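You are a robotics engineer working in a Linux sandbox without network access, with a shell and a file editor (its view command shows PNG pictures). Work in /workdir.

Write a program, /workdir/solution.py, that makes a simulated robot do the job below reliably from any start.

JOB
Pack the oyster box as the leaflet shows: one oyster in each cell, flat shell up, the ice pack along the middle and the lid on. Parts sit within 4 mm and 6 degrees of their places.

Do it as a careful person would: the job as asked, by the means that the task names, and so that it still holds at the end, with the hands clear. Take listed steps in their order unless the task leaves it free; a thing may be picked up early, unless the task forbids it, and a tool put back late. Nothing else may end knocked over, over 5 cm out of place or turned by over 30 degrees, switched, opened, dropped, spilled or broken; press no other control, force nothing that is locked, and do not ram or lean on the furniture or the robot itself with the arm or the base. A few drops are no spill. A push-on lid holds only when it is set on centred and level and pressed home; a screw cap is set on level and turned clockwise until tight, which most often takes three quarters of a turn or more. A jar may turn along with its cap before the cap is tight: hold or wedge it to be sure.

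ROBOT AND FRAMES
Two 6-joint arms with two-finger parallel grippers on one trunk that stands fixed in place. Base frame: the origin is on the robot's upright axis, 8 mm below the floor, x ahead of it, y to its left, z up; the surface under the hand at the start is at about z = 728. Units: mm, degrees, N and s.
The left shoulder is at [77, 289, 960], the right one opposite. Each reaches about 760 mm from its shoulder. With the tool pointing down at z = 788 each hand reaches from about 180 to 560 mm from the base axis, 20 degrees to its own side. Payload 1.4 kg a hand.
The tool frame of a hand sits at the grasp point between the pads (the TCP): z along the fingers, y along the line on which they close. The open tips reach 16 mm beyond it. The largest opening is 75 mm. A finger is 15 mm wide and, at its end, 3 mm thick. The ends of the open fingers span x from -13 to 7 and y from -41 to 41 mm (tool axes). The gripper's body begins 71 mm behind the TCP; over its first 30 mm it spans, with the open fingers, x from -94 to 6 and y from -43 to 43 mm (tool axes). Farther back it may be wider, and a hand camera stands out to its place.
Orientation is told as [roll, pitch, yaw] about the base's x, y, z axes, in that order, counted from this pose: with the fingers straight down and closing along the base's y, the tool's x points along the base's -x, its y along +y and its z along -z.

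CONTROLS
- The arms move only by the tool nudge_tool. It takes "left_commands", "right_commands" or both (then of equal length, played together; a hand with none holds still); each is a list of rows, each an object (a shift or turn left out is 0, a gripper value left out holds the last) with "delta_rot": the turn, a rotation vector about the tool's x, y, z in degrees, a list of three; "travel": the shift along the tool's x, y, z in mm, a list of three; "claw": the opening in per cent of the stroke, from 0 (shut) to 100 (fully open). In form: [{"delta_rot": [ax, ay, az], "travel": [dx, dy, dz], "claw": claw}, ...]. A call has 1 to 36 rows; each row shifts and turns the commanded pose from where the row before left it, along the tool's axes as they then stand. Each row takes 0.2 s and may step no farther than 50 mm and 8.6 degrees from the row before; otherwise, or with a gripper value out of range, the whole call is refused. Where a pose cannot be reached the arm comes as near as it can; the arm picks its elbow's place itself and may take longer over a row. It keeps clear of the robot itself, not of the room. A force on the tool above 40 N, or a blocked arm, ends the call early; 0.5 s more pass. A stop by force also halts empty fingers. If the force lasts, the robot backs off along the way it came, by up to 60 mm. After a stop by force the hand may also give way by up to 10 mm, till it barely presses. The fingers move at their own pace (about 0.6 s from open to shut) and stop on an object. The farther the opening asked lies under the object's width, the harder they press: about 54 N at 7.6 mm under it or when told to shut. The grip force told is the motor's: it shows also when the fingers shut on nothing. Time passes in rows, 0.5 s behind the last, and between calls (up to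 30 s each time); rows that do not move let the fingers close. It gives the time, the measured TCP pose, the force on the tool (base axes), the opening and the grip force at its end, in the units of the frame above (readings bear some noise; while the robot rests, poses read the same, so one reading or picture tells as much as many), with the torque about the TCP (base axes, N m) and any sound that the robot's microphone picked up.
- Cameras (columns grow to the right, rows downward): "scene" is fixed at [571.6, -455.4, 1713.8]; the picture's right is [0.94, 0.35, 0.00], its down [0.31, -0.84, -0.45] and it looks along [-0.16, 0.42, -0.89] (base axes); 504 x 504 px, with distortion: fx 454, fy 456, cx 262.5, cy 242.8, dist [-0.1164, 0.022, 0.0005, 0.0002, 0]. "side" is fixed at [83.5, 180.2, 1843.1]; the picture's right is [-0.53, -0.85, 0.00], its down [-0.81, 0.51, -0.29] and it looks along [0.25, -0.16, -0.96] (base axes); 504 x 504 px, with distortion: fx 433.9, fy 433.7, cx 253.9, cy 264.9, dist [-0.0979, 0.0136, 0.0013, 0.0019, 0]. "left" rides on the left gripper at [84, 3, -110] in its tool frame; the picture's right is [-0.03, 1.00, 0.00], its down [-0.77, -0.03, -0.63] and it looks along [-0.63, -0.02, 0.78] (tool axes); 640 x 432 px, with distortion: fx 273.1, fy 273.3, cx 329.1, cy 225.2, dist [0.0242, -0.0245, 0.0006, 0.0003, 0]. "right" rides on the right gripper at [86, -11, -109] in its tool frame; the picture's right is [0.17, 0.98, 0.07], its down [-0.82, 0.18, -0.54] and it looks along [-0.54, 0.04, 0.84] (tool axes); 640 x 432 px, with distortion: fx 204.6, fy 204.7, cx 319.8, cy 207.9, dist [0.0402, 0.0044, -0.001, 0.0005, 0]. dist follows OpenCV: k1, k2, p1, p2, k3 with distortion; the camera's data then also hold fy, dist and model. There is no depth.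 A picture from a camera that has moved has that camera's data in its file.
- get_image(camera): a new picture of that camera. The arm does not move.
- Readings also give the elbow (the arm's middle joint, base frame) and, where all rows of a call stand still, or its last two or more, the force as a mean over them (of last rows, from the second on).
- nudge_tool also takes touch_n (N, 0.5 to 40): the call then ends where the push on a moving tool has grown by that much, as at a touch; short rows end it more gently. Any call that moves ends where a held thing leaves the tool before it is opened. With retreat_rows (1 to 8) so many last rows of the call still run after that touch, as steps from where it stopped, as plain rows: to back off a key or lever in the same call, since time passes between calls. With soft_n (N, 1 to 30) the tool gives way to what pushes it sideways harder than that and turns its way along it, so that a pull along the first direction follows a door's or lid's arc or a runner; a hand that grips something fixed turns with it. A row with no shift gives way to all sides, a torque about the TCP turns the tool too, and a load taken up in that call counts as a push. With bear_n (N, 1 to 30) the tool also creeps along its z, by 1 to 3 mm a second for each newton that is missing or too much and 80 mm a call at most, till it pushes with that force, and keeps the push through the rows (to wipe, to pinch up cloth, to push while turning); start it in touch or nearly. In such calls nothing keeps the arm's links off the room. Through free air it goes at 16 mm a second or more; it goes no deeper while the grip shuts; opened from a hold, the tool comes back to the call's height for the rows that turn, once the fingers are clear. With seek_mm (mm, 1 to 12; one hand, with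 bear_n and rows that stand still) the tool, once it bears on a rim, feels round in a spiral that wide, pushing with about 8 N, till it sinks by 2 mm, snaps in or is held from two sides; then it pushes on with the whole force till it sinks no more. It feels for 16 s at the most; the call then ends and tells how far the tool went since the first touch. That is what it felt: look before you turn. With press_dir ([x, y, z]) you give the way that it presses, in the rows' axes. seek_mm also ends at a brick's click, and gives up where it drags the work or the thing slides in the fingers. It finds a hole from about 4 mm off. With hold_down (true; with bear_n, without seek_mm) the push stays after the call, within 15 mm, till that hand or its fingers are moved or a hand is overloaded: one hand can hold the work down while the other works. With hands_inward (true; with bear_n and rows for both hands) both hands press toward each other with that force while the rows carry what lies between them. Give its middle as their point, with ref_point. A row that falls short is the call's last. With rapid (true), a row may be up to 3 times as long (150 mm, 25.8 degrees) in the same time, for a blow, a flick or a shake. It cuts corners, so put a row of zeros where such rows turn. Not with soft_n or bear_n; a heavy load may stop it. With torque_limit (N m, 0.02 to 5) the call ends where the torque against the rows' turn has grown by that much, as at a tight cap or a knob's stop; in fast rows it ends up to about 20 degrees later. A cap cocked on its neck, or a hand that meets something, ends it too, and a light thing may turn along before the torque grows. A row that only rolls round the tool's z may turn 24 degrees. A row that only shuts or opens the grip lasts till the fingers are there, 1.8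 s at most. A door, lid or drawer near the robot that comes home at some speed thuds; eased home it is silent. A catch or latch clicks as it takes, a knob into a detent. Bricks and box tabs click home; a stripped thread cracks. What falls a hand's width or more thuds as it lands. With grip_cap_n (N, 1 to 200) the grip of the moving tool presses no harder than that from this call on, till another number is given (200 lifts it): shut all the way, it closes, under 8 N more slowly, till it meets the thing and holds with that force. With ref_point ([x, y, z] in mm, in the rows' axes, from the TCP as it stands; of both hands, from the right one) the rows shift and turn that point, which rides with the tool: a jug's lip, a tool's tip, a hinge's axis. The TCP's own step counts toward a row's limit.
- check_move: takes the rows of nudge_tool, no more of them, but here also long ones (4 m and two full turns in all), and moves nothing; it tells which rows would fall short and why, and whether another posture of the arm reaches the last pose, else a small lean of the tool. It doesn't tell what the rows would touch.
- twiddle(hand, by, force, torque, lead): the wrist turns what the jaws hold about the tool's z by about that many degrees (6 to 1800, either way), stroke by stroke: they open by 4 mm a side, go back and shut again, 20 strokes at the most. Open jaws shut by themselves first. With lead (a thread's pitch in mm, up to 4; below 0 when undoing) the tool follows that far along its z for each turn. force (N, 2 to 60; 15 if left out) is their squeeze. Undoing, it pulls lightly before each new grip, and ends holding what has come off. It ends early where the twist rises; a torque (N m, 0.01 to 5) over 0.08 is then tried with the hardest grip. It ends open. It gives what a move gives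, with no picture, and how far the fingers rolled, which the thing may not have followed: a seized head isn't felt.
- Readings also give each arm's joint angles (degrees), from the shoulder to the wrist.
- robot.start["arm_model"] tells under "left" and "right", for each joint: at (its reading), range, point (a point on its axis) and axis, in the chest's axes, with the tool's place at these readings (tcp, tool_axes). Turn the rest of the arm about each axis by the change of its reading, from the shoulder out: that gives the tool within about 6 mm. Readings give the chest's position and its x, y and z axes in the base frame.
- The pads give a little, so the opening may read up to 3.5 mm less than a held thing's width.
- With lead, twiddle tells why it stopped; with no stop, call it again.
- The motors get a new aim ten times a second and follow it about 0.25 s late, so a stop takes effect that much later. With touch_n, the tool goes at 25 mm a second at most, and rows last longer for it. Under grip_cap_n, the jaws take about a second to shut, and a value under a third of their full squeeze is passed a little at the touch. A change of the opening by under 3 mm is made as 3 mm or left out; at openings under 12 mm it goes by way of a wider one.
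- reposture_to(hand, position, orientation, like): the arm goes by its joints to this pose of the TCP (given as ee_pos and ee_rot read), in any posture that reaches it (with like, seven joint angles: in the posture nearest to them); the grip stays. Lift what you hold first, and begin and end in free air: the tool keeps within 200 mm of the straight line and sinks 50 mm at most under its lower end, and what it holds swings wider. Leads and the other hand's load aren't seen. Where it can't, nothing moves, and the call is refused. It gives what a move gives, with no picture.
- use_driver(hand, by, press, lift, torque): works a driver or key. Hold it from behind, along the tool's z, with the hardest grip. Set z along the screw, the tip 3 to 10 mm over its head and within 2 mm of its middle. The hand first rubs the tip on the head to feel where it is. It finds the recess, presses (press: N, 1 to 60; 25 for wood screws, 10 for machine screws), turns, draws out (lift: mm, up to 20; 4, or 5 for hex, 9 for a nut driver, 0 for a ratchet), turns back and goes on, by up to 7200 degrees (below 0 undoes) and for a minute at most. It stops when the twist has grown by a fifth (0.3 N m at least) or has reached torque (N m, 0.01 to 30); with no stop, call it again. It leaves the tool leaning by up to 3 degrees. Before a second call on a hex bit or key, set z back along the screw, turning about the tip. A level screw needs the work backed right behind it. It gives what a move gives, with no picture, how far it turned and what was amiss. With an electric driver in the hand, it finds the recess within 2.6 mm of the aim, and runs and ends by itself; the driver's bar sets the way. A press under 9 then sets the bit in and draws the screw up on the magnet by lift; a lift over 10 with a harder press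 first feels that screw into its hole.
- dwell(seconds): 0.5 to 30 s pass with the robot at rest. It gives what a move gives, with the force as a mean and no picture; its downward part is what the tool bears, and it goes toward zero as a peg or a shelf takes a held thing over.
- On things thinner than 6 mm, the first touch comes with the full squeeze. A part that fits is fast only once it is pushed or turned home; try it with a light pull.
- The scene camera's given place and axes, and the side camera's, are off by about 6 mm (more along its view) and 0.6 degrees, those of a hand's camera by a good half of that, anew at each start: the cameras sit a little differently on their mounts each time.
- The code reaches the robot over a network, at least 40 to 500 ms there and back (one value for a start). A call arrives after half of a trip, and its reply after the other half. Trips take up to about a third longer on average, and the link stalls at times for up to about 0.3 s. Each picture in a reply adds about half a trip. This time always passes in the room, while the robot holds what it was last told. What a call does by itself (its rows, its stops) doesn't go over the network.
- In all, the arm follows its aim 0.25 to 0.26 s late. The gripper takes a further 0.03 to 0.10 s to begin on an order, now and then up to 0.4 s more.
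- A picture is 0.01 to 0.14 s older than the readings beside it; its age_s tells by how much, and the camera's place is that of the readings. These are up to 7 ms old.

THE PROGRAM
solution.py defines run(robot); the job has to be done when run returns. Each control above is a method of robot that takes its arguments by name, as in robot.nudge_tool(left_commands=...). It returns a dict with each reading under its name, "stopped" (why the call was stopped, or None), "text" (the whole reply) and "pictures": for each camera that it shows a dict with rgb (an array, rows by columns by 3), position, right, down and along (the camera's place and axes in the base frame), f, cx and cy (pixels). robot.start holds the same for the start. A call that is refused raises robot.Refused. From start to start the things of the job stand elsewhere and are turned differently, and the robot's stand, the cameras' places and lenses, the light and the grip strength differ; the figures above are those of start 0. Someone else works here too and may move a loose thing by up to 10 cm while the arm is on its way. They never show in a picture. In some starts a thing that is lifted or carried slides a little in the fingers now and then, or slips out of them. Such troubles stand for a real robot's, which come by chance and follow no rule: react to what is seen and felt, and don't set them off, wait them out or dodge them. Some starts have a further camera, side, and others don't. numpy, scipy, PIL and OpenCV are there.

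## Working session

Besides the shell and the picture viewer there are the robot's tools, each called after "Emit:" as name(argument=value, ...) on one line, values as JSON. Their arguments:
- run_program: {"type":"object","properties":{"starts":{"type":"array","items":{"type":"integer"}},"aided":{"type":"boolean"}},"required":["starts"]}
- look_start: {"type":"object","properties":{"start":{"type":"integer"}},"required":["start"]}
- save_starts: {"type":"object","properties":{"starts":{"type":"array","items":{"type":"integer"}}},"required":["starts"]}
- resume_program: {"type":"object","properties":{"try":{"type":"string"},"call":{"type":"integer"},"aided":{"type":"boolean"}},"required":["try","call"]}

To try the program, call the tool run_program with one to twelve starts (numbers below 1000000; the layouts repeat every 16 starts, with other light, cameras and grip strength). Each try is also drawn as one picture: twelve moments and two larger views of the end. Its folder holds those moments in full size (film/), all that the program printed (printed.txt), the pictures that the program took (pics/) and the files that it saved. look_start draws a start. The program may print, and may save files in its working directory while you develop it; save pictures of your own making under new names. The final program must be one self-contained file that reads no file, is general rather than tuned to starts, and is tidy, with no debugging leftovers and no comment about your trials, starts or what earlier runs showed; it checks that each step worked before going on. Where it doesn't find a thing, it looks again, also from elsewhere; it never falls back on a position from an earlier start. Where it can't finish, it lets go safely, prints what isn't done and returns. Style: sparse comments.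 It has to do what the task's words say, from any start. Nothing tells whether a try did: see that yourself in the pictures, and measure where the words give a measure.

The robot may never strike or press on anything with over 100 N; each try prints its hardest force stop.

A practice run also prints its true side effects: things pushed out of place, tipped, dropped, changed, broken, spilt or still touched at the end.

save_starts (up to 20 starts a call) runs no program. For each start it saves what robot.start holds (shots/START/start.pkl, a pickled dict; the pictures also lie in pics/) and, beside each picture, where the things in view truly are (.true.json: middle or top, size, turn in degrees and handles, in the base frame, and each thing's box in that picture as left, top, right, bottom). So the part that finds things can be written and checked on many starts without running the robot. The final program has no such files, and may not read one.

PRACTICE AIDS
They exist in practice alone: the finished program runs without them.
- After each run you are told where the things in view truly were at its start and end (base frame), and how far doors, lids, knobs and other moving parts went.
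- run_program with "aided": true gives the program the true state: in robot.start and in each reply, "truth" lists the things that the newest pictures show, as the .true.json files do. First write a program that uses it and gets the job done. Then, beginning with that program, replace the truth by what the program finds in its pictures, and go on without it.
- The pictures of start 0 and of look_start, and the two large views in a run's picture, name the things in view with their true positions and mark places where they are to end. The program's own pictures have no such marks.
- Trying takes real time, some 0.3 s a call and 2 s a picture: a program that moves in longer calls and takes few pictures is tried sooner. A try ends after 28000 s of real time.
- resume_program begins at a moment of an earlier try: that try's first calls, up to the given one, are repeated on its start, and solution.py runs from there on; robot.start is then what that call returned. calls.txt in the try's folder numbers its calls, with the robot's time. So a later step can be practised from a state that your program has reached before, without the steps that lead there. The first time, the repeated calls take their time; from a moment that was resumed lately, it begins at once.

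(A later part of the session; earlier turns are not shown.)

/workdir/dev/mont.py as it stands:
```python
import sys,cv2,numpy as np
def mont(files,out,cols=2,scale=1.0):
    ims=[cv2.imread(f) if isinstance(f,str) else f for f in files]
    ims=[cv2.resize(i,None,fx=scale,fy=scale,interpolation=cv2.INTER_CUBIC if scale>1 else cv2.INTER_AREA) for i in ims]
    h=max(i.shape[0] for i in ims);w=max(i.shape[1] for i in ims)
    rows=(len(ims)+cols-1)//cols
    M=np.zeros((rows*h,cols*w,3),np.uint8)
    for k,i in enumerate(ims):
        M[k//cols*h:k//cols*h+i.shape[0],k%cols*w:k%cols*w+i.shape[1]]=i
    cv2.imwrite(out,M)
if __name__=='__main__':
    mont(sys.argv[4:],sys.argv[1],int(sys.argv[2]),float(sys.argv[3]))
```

View /workdir/v/a.png

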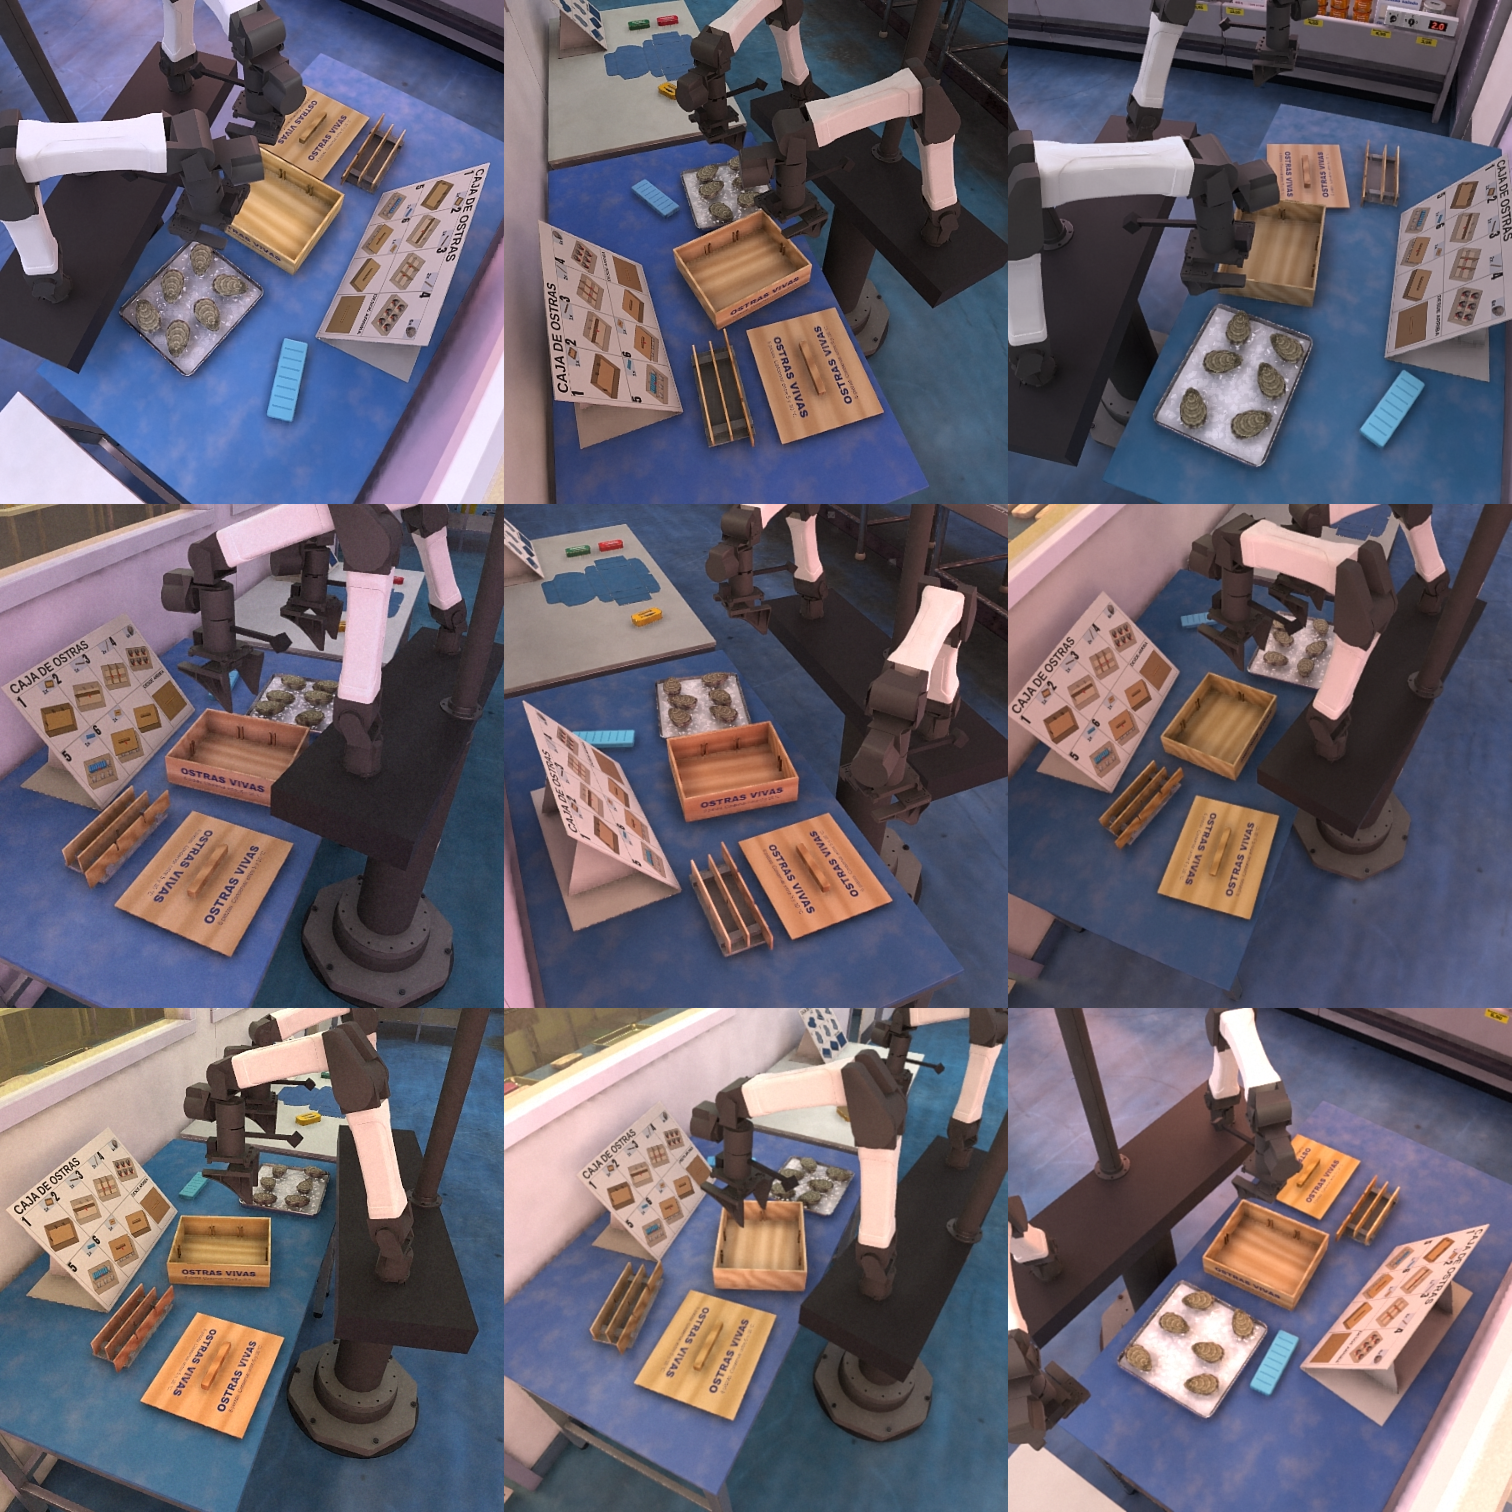

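View /workdir/v/b.png

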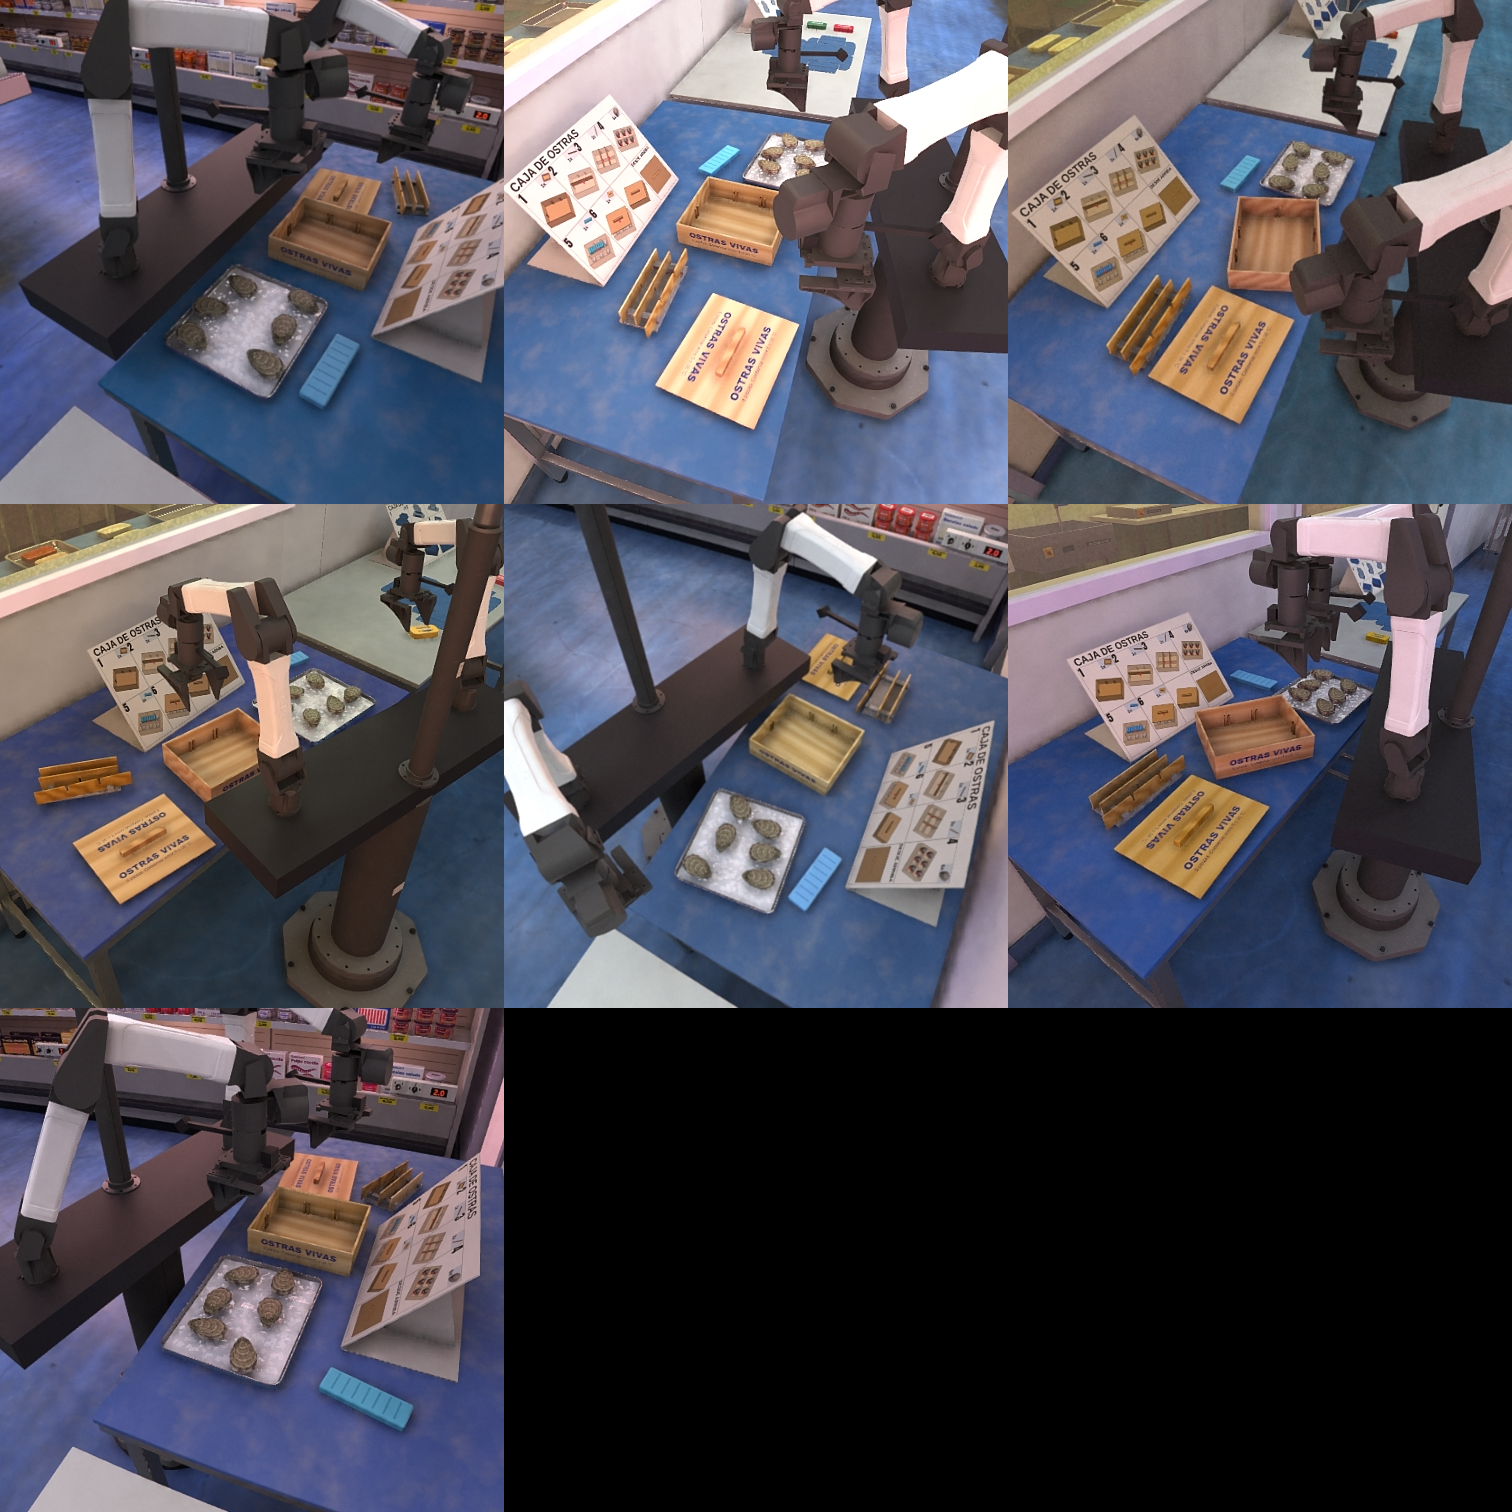

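```bash
cd /workdir; cat > dev/base.py <<'E'
import numpy as np, cv2, pickle, time
from scipy.spatial.transform import Rotation as Rot
R0=np.diag([-1.,1,-1])
def rpy2R(r): return Rot.from_euler('xyz',r,degrees=True).as_matrix()@R0
def R2rpy(R): return Rot.from_matrix(R@R0).as_euler('xyz',degrees=True)
np.set_printoptions(precision=1,suppress=True,linewidth=200)
class B:
    def __init__(s,robot):
        s.r=robot; s.last=robot.start
        s.cmd={h:(np.array(s.last[h+'_ee_pos']),rpy2R(s.last[h+'_ee_rot'])) for h in('left','right')}
        s.log=[]
    def pose(s,h): return np.array(s.last[h+'_ee_pos']),rpy2R(s.last[h+'_ee_rot'])
    def rows(s,p0,Ra,p,R,step=40,ang=7,claw=None):
        rv=Rot.from_matrix(Ra.T@R).as_rotvec(degrees=True)
        n=int(max(1,np.ceil(np.linalg.norm(p-p0)/step),np.ceil(np.linalg.norm(rv)/ang)))
        out=[];Rc=Ra
        for i in range(n):
            d={'travel':list(map(float,Rc.T@(p-p0)/n)),'delta_rot':list(map(float,rv/n))}
            if claw is not None:d['claw']=claw
            out.append(d);Rc=Rc@Rot.from_rotvec(rv/n,degrees=True).as_matrix()
        return out
    def go(s,h,p,rpy,step=40,claw=None,frm='cmd',still=0,**k):
        p=np.array(p,float);R=rpy2R(rpy)
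        p0,Ra=s.cmd[h] if frm=='cmd' else s.pose(h)
        rows=s.rows(p0,Ra,p,R,step,claw=claw)+[{'travel':[0,0,0]}]*still
        for i in range(0,len(rows),36):
            s.last=s.r.nudge_tool(**{h+'_commands':rows[i:i+36]},**k)
            if s.last['stopped']:break
        s.cmd[h]=(p,R)
        s.show(h,'go %s %s'%(p,rpy))
        return s.last
    def show(s,h,t=''):
        l=s.last
        print(t,'->',l['time_s'],l[h+'_ee_pos'],l[h+'_ee_rot'],'F',l[h+'_contact_force'],'gap',l[h+'_finger_gap'],l[h+'_gripper_force'],'q',l[h+'_joint angles'],l['stopped'])
    def pic(s,c):
        r=s.r.get_image(camera=c); s.log.append(r); return r
    def save(s,n='log.pkl'): pickle.dump(s.log,open(n,'wb'))
E
cat dev/base.py > solution.py; cat >> solution.py <<'E'
def run(robot):
    b=B(robot)
    import os
    print(os.getcwd(),[m for m in dir(robot) if not m.startswith('_')])
    print(robot.start.get('truth'))
    h='left'
    for i in range(3):
        b.last=robot.nudge_tool(left_commands=[{'travel':[0,0,0]}]); b.show(h,'zero')
    print(b.last['text'],b.last.keys(),b.last['pictures'].keys())
    for i in range(4):
        b.last=robot.nudge_tool(left_commands=[{'travel':[-20,0,0]}]); b.show(h,'x20')
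    for i in range(4):
        b.last=robot.nudge_tool(left_commands=[{'travel':[20,0,0]}]); b.show(h,'x-20')
    for i in range(6):
        b.last=robot.nudge_tool(left_commands=[{'travel':[-1,0,0]}]); b.show(h,'x1')
    for i in range(6):
        b.last=robot.nudge_tool(left_commands=[{'travel':[1,0,0]}]); b.show(h,'x-1')
    r=robot.check_move(left_commands=[{'travel':[-500,0,0]}]); print(r)
    b.go(h,[450,160,980],[0,-30,-5],frm='m')
    r=b.pic(h); print(r['text'],r.keys())
    b.go(h,[550,230,960],[0,-35,-5],frm='m'); b.pic(h)
    b.go(h,[550,60,960],[0,-35,-5],frm='m'); b.pic(h)
    b.go(h,[480,140,900],[0,0,0],frm='m'); b.pic(h)
    b.go(h,[520,140,880],[0,20,0],frm='m'); b.pic(h)
    b.go(h,[560,410,880],[0,0,0],frm='m'); b.pic(h)
    b.go(h,[560,410,810],[0,-30,0],frm='m'); b.pic(h)
    b.go(h,[574,408,810],[0,0,78],frm='m'); b.pic(h)
    b.save()
E
```

```text
(no output)
```

Emit:
run_program(starts=[6], aided=true)

```text
start 6: the program ran to its end; ended at 36 s after 40 calls; force stops 0; side effects: none; picture: runs/002_start6/film.png
truly, at the start (base frame, mm): oyster box middle [437.0, 142.0, 743.0], turned -173.0 degrees; long divider middle [542.0, 415.0, 737.0], turned -102.0 degrees; short divider middle [574.0, 408.0, 737.0], turned 78.0 degrees; short divider middle [607.0, 401.0, 737.0], turned 78.0 degrees; cupped oyster middle [367.0, -126.0, 734.0], turned -87.0 degrees; cupped oyster middle [367.0, -215.0, 734.0], turned -159.0 degrees; cupped oyster middle [343.0, -305.0, 734.0], turned 168.0 degrees; cupped oyster middle [270.0, -130.0, 734.0], turned -90.0 degrees; cupped oyster middle [251.0, -217.0, 734.0], turned -17.0 degrees; cupped oyster middle [228.0, -319.0, 734.0], turned -120.0 degrees; ice pack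 middle [597.0, -197.0, 720.0], turned 81.0 degrees; box lid middle [378.0, 481.0, 725.0], turned -102.0 degrees; ice pan middle [309.0, -223.0, 721.0], turned -97.0 degrees; divider block middle [574.0, 408.0, 721.0], turned -102.0 degrees; leaflet middle [739.0, 154.0, 836.0], turned -95.0 degrees
truly, at the end (base frame, mm): oyster box middle [437.0, 142.0, 743.0], turned -173.0 degrees; long divider middle [542.0, 415.0, 737.0], turned -102.0 degrees; short divider middle [574.0, 408.0, 737.0], turned 78.0 degrees; short divider middle [607.0, 401.0, 737.0], turned 78.0 degrees; cupped oyster middle [367.0, -126.0, 734.0], turned -87.0 degrees; cupped oyster middle [367.0, -215.0, 734.0], turned -159.0 degrees; cupped oyster middle [343.0, -305.0, 734.0], turned 168.0 degrees; cupped oyster middle [270.0, -130.0, 734.0], turned -90.0 degrees; cupped oyster middle [251.0, -217.0, 734.0], turned -17.0 degrees; cupped oyster middle [228.0, -319.0, 734.0], turned -120.0 degrees; ice pack middle [597.0, -197.0, 720.0], turned 81.0 degrees; box lid middle [378.0, 481.0, 725.0], turned -102.0 degrees; divider block middle [574.0, 408.0, 721.0], turned -102.0 degrees; ice pan middle [309.0, -223.0, 721.0], turned -97.0 degrees; leaflet middle [739.0, 154.0, 836.0], turned -95.0 degrees
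 oyster', 'centre': [270.0, -130.0, 734.0], 'size': [48.0, 76.0, 24.0], 'yaw': -90.0, 'tilt': 0, 'foot_top_z': [722.0, 747.0]}, {'name': 'cupped oyster', 'centre': [251.0, -217.0, 734.0], 'size': [48.0, 76.0, 24.0], 'yaw': -17.0, 'tilt': 0, 'foot_top_z': [722.0, 747.0]}, {'name': 'cupped oyster', 'centre': [228.0, -319.0, 734.0], 'size': [48.0, 76.0, 24.0], 'yaw': -120.0, 'tilt': 0, 'foot_top_z': [722.0, 747.0]}, {'name': 'ice pack', 'centre': [597.0, -197.0, 720.0], 'size': [153.0, 50.0, 17.0], 'yaw': 81.0, 'tilt': 0, 'foot_top_z': [712.0, 728.0]}, {'name': 'box lid', 'centre': [378.0, 481.0, 725.0], 'size': [238.0, 200.0, 28.0], 'yaw': -102.0, 'tilt': 0, 'foot_top_z': [712.0, 739.0]}, {'name': 'ice pan', 'centre': [309.0, -223.0, 721.0], 'size': [271.0, 240.0, 19.0], 'yaw': -97.0, 'tilt': 0, 'foot_top_z': [712.0, 731.0]}, {'name': 'divider block', 'centre': [574.0, 408.0, 721.0], 'size': [185.0, 87.0, 19.0], 'yaw': -102.0, 'tilt': 0, 'foot_top_z': [712.0, 731.0]}, {'name': 'leaflet', 'centre': [739.0, 154.0, 836.0], 'size': [420.0, 219.0, 248.0], 'yaw': -95.0, 'tilt': 0, 'foot_top_z': [712.0, 960.0]}], 'pictures': {}}
go [450. 160. 980.] [0, -30, -5] -> 21.7 [446.2, 159.7, 980.1] [-0.8, -28.9, -3.4] F [8.4, -3.1, 3.7] gap 74.9 0.1 q [21.5, 13.9, 0.0, 90.8, 47.3, 97.9, 15.9] None
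taken dict_keys(['stopped', 'text', 'taken', 'truth', 'pictures'])
go [550. 230. 960.] [0, -35, -5] -> 23.4 [544.0, 227.8, 969.3] [0.6, -35.8, -4.8] F [-8.6, 2.4, -2.1] gap 74.9 0.1 q [9.3, 25.3, 0.0, 80.5, 38.5, 93.2, 3.6] None
go [550.  60. 960.] [0, -35, -5] -> 25.4 [554.1, 58.8, 968.2] [-1.1, -37.3, -7.0] F [-11.9, 6.5, -4.7] gap 74.9 0.1 q [28.2, 40.9, 0.0, 56.6, 46.7, 101.6, 17.0] None
go [480. 140. 900.] [0, 0, 0] -> 27.4 [484.6, 140.8, 899.0] [1.1, -1.3, 0.7] F [-8.5, 3.4, -1.8] gap 74.9 0.0 q [19.2, 57.0, 0.0, 38.5, 83.7, 91.5, 19.9] None
go [520. 140. 880.] [0, 20, 0] -> 28.7 [482.7, 139.4, 898.3] [0.7, 0.3, 0.8] F [-13.3, 4.5, -3.2] gap 74.9 0.0 q [19.1, 59.3, 0.0, 34.6, 86.6, 90.6, 19.9] None
go [560. 410. 880.] [0, 0, 0] -> 30.4 [521.7, 265.3, 887.7] [0.7, -1.2, 2.3] F [-0.2, -0.1, 0.1] gap 74.9 0.2 q [4.0, 62.5, 0.0, 30.5, 85.8, 90.8, 6.3] None
go [560. 410. 810.] [0, -30, 0] -> 32.2 [535.5, 409.0, 793.0] [-0.8, -22.5, 0.8] F [9.3, 2.3, -2.0] gap 74.9 0.1 q [-13.8, 46.5, 0.0, 83.0, 28.7, 84.3, -12.0] None
go [574. 408. 810.] [0, 0, 78] -> 35.4 [587.5, 403.8, 827.7] [-7.8, -5.9, 65.2] F [-7.1, -2.4, 1.2] gap 74.9 0.1 q [-14.9, 74.8, 0.0, 19.9, 75.6, 89.5, 50.0] None
```

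```bash
cd /workdir; ls -R runs/002_start6; cut -c1-400 runs/002_start6/printed.txt | head -70; head -30 runs/002_start6/calls.txt | cut -c1-200 | tail -8;  python3 dev/mont.py v/a.png 2 1.2 runs/002_start6/pics/*left.png
```

```text
runs/002_start6:
calls.txt
film
film.png
log.pkl
pics
printed.txt
solution.py

runs/002_start6/film:
00_0s.png
01_5s.png
02_5s.png
03_10s.png
04_15s.png
05_15s.png
06_22s.png
07_22s.png
08_27s.png
09_35s.png
10_35s.png
11_36s.png

runs/002_start6/pics:
000_left.json
000_left.png
000_right.json
000_right.png
000_scene.json
000_scene.png
000_side.json
000_side.png
030_left.json
030_left.png
032_left.json
032_left.png
034_left.json
034_left.png
037_left.json
037_left.png
039_left.json
039_left.png
041_left.json
041_left.png
043_left.json
043_left.png
046_left.json
046_left.png
/workdir/runs/002_start6 ['Refused', 'start']
[{'name': 'oyster box', 'centre': [437.0, 142.0, 743.0], 'size': [238.0, 200.0, 64.0], 'yaw': -173.0, 'tilt': 0, 'foot_top_z': [712.0, 775.0]}, {'name': 'long divider', 'centre': [542.0, 415.0, 737.0], 'size': [226.0, 4.0, 37.0], 'yaw': -102.0, 'tilt': 0, 'foot_top_z': [719.0, 756.0]}, {'name': 'short divider', 'centre': [574.0, 408.0, 737.0], 'size': [187.0, 4.0, 37.0], 'yaw': 78.0, 'tilt': 0, 'f
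zero -> 0.8 [358.7, 167.0, 942.2] [0.4, -0.4, -0.5] F [-0.7, -0.3, 0.7] gap 74.9 0.1 q [21.5, 21.2, 0.0, 87.8, 70.7, 90.5, 21.0] None
zero -> 1.7 [358.7, 167.0, 942.2] [0.4, -0.4, -0.5] F [-0.5, 0.1, 0.2] gap 74.9 0.1 q [21.5, 21.2, 0.0, 87.8, 70.7, 90.5, 21.0] None
zero -> 2.5 [358.7, 167.0, 942.2] [0.4, -0.4, -0.5] F [0.7, 0.4, 0.8] gap 74.9 0.1 q [21.5, 21.2, 0.0, 87.8, 70.7, 90.5, 21.0] None
time_s: 2.5
left_ee_pos: [358.7, 167.0, 942.2]
left_ee_rot: [0.4, -0.4, -0.5]
left_contact_force: [0.7, 0.4, 0.8]
left_mean force: [-0.18, -0.31, 0.16]
left_ft_torque: [-0.01, -0.02, 0.04]
left_finger_gap: 74.9
left_gripper_force: 0.1
left_joint angles: [21.5, 21.2, 0.0, 87.8, 70.7, 90.5, 21.0]
left_elbow: [168.0, 258.0, 1206.1]
right_ee_pos: [353.3, -173.4, 942.2]
right_ee_rot: [0.8, 0.2, 0.3]
right_contact_force: [0.2, 0.1, -0.3]
right_mean force: [0.23, 0.05, 0.19]
right_ft_torque: [0.02, -0.01, 0.01]
right_finger_gap: 74.9
right_gripper_force: 0.1
right_joint angles: [20.3, 19.7, 0.0, 90.0, 70.2, 89.2, 19.9]
right_elbow: [162.0, -261.8, 1209.1]
left joints allow a turn about the tool's z of: [140.0, -100.0]
chest position: [0.1, 0.1, 959.9]
chest axes: [[1.0, 0.0, 0.0], [0.0, 1.0, 0.0], [0.0, 0.0, 1.0]] dict_keys(['stopped', 'text', 'time_s', 'left_ee_pos', 'left_ee_rot', 'left_contact_force', 'left_mean force', 'left_ft_torque', 'left_finger_gap', 'left_gripper_force', 'left_joint angles', 'left_elbow', 'right_ee_pos', 'right_ee_rot', 'right_contact_force', 'right_mean force', 'right_ft_torque', 'right_finger_gap', 'right_gripper_fo
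x20 -> 3.4 [375.9, 164.2, 943.2] [0.1, -1.1, -0.2] F [-7.0, 1.7, -1.8] gap 74.9 0.1 q [20.9, 24.3, 0.0, 83.1, 71.5, 90.5, 20.7] None
x20 -> 4.3 [397.1, 163.8, 942.7] [0.1, -1.4, 0.0] F [-8.6, 1.8, -3.2] gap 74.9 0.0 q [19.9, 28.8, 0.0, 76.6, 73.4, 90.5, 19.9] None
x20 -> 5.1 [418.2, 163.8, 943.7] [0.1, -1.6, 0.0] F [-9.0, 2.3, -3.2] gap 74.9 0.0 q [18.9, 33.6, 0.0, 69.0, 75.9, 90.6, 18.9] None
x20 -> 6.0 [439.5, 163.1, 944.6] [0.0, -1.8, -0.1] F [-9.6, 3.4, -4.0] gap 74.9 0.1 q [18.1, 39.1, 0.0, 59.8, 79.4, 90.6, 18.0] None
x-20 -> 6.9 [416.2, 169.0, 932.6] [1.3, 2.1, -0.4] F [9.6, -2.7, 2.1] gap 74.9 0.1 q [18.4, 37.0, 0.0, 66.6, 78.7, 90.6, 18.0] None
x-20 -> 7.7 [399.3, 169.7, 937.6] [1.0, 1.2, -0.8] F [8.5, -2.0, 2.1] gap 74.9 0.1 q [19.1, 31.8, 0.0, 73.7, 76.0, 90.6, 18.2] None
x-20 -> 8.6 [379.4, 170.0, 937.9] [1.0, 1.1, -1.0] F [6.0, -0.9, 1.2] gap 74.9 0.1 q [20.1, 27.1, 0.0, 80.6, 73.6, 90.5, 19.1] None
x-20 -> 9.4 [359.8, 169.1, 938.1] [0.9, 1.0, -1.0] F [6.7, -1.1, 2.3] gap 74.9 0.0 q [21.2, 22.9, 0.0, 86.7, 71.7, 90.5, 20.2] None
x1 -> 10.3 [361.1, 168.1, 938.0] [0.7, 0.5, -0.8] F [7.2, -2.5, 2.0] gap 74.9 0.1 q [21.2, 22.7, 0.0, 87.0, 71.1, 90.5, 20.4] None
x1 -> 11.1 [361.0, 168.2, 938.0] [0.7, 0.5, -0.8] F [4.9, -1.7, 1.1] gap 74.9 0.1 q [21.2, 22.7, 0.0, 87.0, 71.1, 90.5, 20.4] None
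x1 -> 12.0 [361.0, 168.3, 937.9] [0.8, 0.5, -0.8] F [3.8, -0.4, 0.0] gap 74.9 0.0 q [21.2, 22.7, 0.0, 87.0, 71.1, 90.5, 20.4] None
x1 -> 12.9 [360.9, 168.3, 937.9] [0.8, 0.5, -0.8] F [1.1, 0.6, -0.8] gap 74.9 0.0 q [21.2, 22.7, 0.0, 87.0, 71.1, 90.5, 20.4] None
x1 -> 13.8 [360.8, 168.5, 937.9] [0.8, 0.6, -0.8] F [-2.4, 2.0, -3.4] gap 74.9 0.0 q [21.2, 22.7, 0.0, 87.0, 71.2, 90.5, 20.4] None
x1 -> 14.6 [360.7, 168.8, 937.5] [0.8, 0.6, -0.8] F [-4.0, 2.2, -2.5] gap 74.9 0.1 q [21.2, 22.7, 0.0, 87.0, 71.2, 90.5, 20.4] None
x-1 -> 15.5 [360.7, 168.7, 937.5] [0.8, 0.6, -0.8] F [-2.1, 1.3, -1.6] gap 74.9 0.1 q [21.2, 22.7, 0.0, 87.0, 71.1, 90.5, 20.4] None
x-1 -> 16.3 [360.8, 168.7, 937.6] [0.8, 0.5, -0.8] F [1.1, 0.2, -1.4] gap 74.9 0.1 q [21.2, 22.7, 0.0, 87.0, 71.1, 90.5, 20.4] None
x-1 -> 17.2 [360.7, 168.5, 937.6] [0.8, 0.5, -0.8] F [3.8, -1.3, 0.2] gap 74.9 0.1 q [21.2, 22.7, 0.0, 87.0, 71.1, 90.5, 20.4] None
x-1 -> 18.1 [360.7, 168.3, 937.7] [0.7, 0.5, -0.8] F [5.5, -0.7, 1.7] gap 74.9 0.2 q [21.2, 22.7, 0.0, 87.0, 71.1, 90.5, 20.4] None
x-1 -> 18.9 [361.2, 168.3, 938.0] [0.7, 0.5, -0.8] F [8.0, -1.4, 1.8] gap 74.9 0.0 q [21.2, 22.7, 0.0, 87.0, 71.1, 90.5, 20.5] None
x-1 -> 19.8 [360.0, 168.5, 937.8] [0.8, 0.6, -0.8] F [7.8, -3.0, 1.8] gap 74.9 0.0 q [21.2, 22.5, 0.0, 87.2, 71.1, 90.5, 20.5] None
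{'stopped': None, 'text': 'left hand would fall short: row 1 (row 1: joint 4 at its end (1 is at the shoulder); short by 392.0 mm and 0.0 degrees; no clear posture reaches the last pose from here)', 'left hand would fall short': 'row 1 (row 1: joint 4 at its end (1 is at the shoulder); short by 392.0 mm and 0.0 degrees; no clear posture reaches the last pose from here)', 'truth': [{'name': 'oyster
go [450. 160. 980.] [0, -30, -5] -> 21.7 [446.2, 159.7, 980.1] [-0.8, -28.9, -3.4] F [8.4, -3.1, 3.7] gap 74.9 0.1 q [21.5, 13.9, 0.0, 90.8, 47.3, 97.9, 15.9] None
taken dict_keys(['stopped', 'text', 'taken', 'truth', 'pictures'])
go [550. 230. 960.] [0, -35, -5] -> 23.4 [544.0, 227.8, 969.3] [0.6, -35.8, -4.8] F [-8.6, 2.4, -2.1] gap 74.9 0.1 q [9.3, 25.3, 0.0, 80.5, 38.5, 93.2, 3.6] None
go [550.  60. 960.] [0, -35, -5] -> 25.4 [554.1, 58.8, 968.2] [-1.1, -37.3, -7.0] F [-11.9, 6.5, -4.7] gap 74.9 0.1 q [28.2, 40.9, 0.0, 56.6, 46.7, 101.6, 17.0] None
go [480. 140. 900.] [0, 0, 0] -> 27.4 [484.6, 140.8, 899.0] [1.1, -1.3, 0.7] F [-8.5, 3.4, -1.8] gap 74.9 0.0 q [19.2, 57.0, 0.0, 38.5, 83.7, 91.5, 19.9] None
go [520. 140. 880.] [0, 20, 0] -> 28.7 [482.7, 139.4, 898.3] [0.7, 0.3, 0.8] F [-13.3, 4.5, -3.2] gap 74.9 0.0 q [19.1, 59.3, 0.0, 34.6, 86.6, 90.6, 19.9] None
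go [560. 410. 880.] [0, 0, 0] -> 30.4 [521.7, 265.3, 887.7] [0.7, -1.2, 2.3] F [-0.2, -0.1, 0.1] gap 74.9 0.2 q [4.0, 62.5, 0.0, 30.5, 85.8, 90.8, 6.3] None
go [560. 410. 810.] [0, -30, 0] -> 32.2 [535.5, 409.0, 793.0] [-0.8, -22.5, 0.8] F [9.3, 2.3, -2.0] gap 74.9 0.1 q [-13.8, 46.5, 0.0, 83.0, 28.7, 84.3, -12.0] None
go [574. 408. 810.] [0, 0, 78] -> 35.4 [587.5, 403.8, 827.7] [-7.8, -5.9, 65.2] F [-7.1, -2.4, 1.2] gap 74.9 0.1 q [-14.9, 74.8, 0.0, 19.9, 75.6, 89.5, 50.0] None
23 19.8 s nudge_tool
24 19.9 s check_move
25 21.7 s nudge_tool
26 21.9 s get_image
27 23.4 s nudge_tool
28 23.5 s get_image
29 25.4 s nudge_tool
30 25.5 s get_image
```

View /workdir/v/a.png

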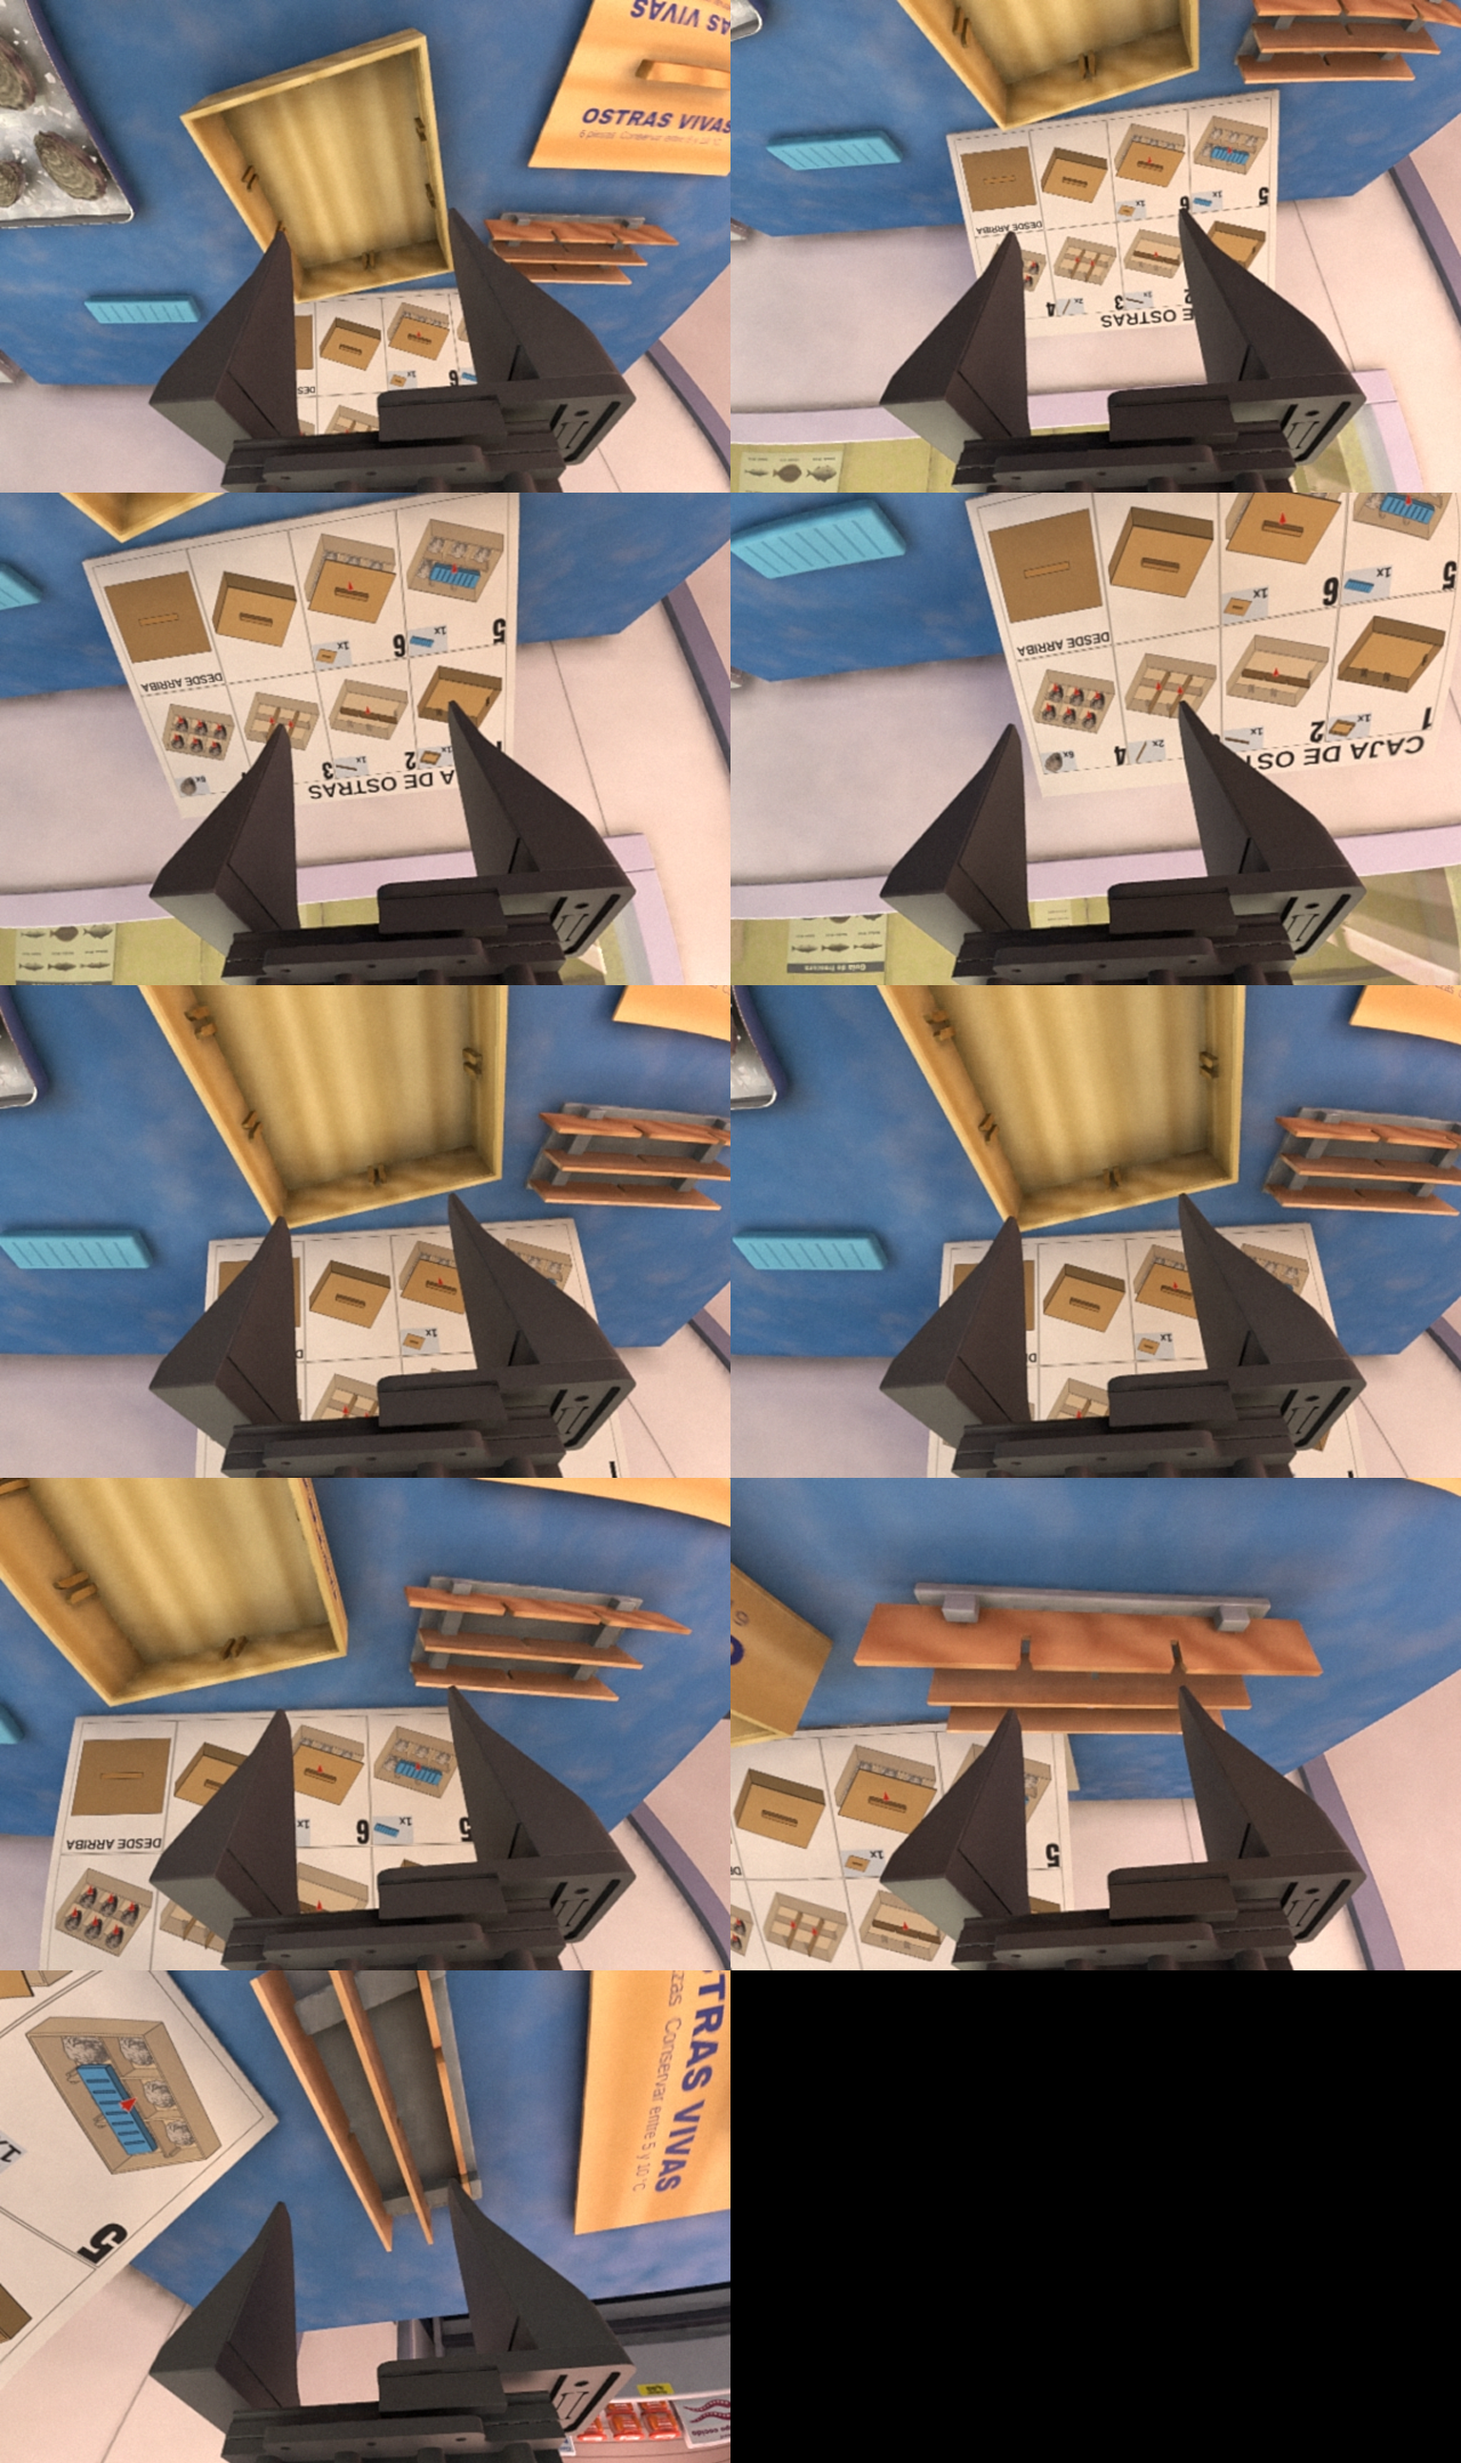

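View /workdir/runs/002_start6/film.png

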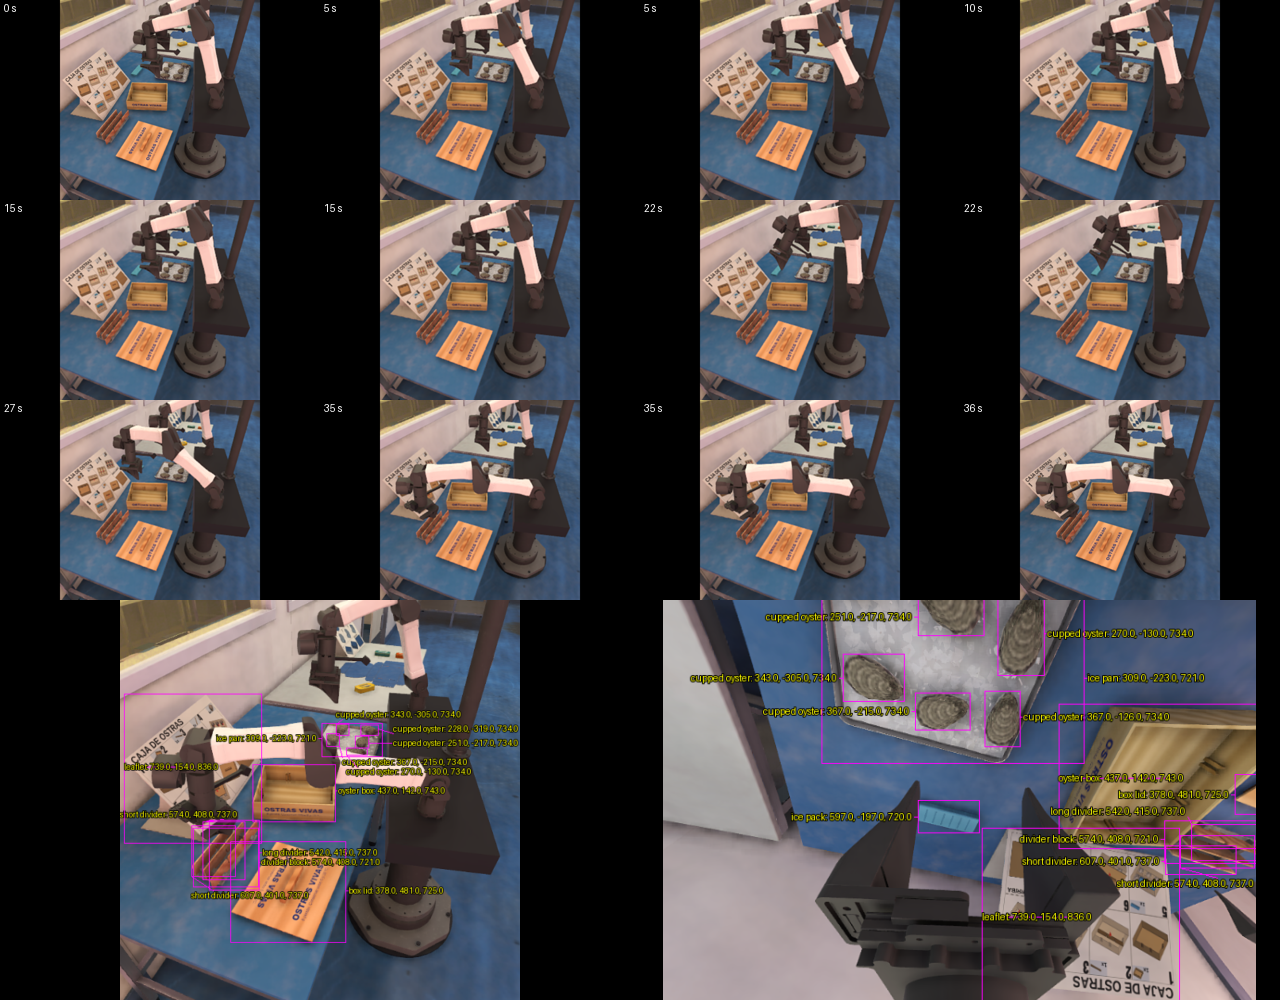

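Emit:
save_starts(starts=[16,17,18,19,20,21,22,23,24,25,26,27,28,29,30,31,43,59,34,50])

```text
shots/16: start.pkl, pics/000_scene.true.json, pics/000_right.true.json, pics/000_left.true.json, pics/000_side.true.json
shots/17: start.pkl, pics/000_scene.true.json, pics/000_right.true.json, pics/000_left.true.json, pics/000_side.true.json
shots/18: start.pkl, pics/000_scene.true.json, pics/000_right.true.json, pics/000_left.true.json, pics/000_side.true.json
shots/19: start.pkl, pics/000_scene.true.json, pics/000_right.true.json, pics/000_left.true.json, pics/000_side.true.json
shots/20: start.pkl, pics/000_scene.true.json, pics/000_right.true.json, pics/000_left.true.json, pics/000_side.true.json
shots/21: start.pkl, pics/000_scene.true.json, pics/000_right.true.json, pics/000_left.true.json, pics/000_side.true.json
shots/22: start.pkl, pics/000_scene.true.json, pics/000_right.true.json, pics/000_left.true.json, pics/000_side.true.json
shots/23: start.pkl, pics/000_scene.true.json, pics/000_right.true.json, pics/000_left.true.json, pics/000_side.true.json
shots/24: start.pkl, pics/000_scene.true.json, pics/000_right.true.json, pics/000_left.true.json, pics/000_side.true.json
shots/25: start.pkl, pics/000_scene.true.json, pics/000_right.true.json, pics/000_left.true.json, pics/000_side.true.json
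shots/26: start.pkl, pics/000_scene.true.json, pics/000_right.true.json, pics/000_left.true.json, pics/000_side.true.json
shots/27: start.pkl, pics/000_scene.true.json, pics/000_right.true.json, pics/000_left.true.json, pics/000_side.true.json
shots/28: start.pkl, pics/000_scene.true.json, pics/000_right.true.json, pics/000_left.true.json, pics/000_side.true.json
shots/29: start.pkl, pics/000_scene.true.json, pics/000_right.true.json, pics/000_left.true.json, pics/000_side.true.json
shots/30: start.pkl, pics/000_scene.true.json, pics/000_right.true.json, pics/000_left.true.json, pics/000_side.true.json
shots/31: start.pkl, pics/000_scene.true.json, pics/000_right.true.json, pics/000_left.true.json, pics/000_side.true.json
shots/43: start.pkl, pics/000_scene.true.json, pics/000_right.true.json, pics/000_left.true.json, pics/000_side.true.json
shots/59: start.pkl, pics/000_scene.true.json, pics/000_right.true.json, pics/000_left.true.json, pics/000_side.true.json
shots/34: start.pkl, pics/000_scene.true.json, pics/000_right.true.json, pics/000_left.true.json, pics/000_side.true.json
shots/50: start.pkl, pics/000_scene.true.json, pics/000_right.true.json, pics/000_left.true.json, pics/000_side.true.json
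```

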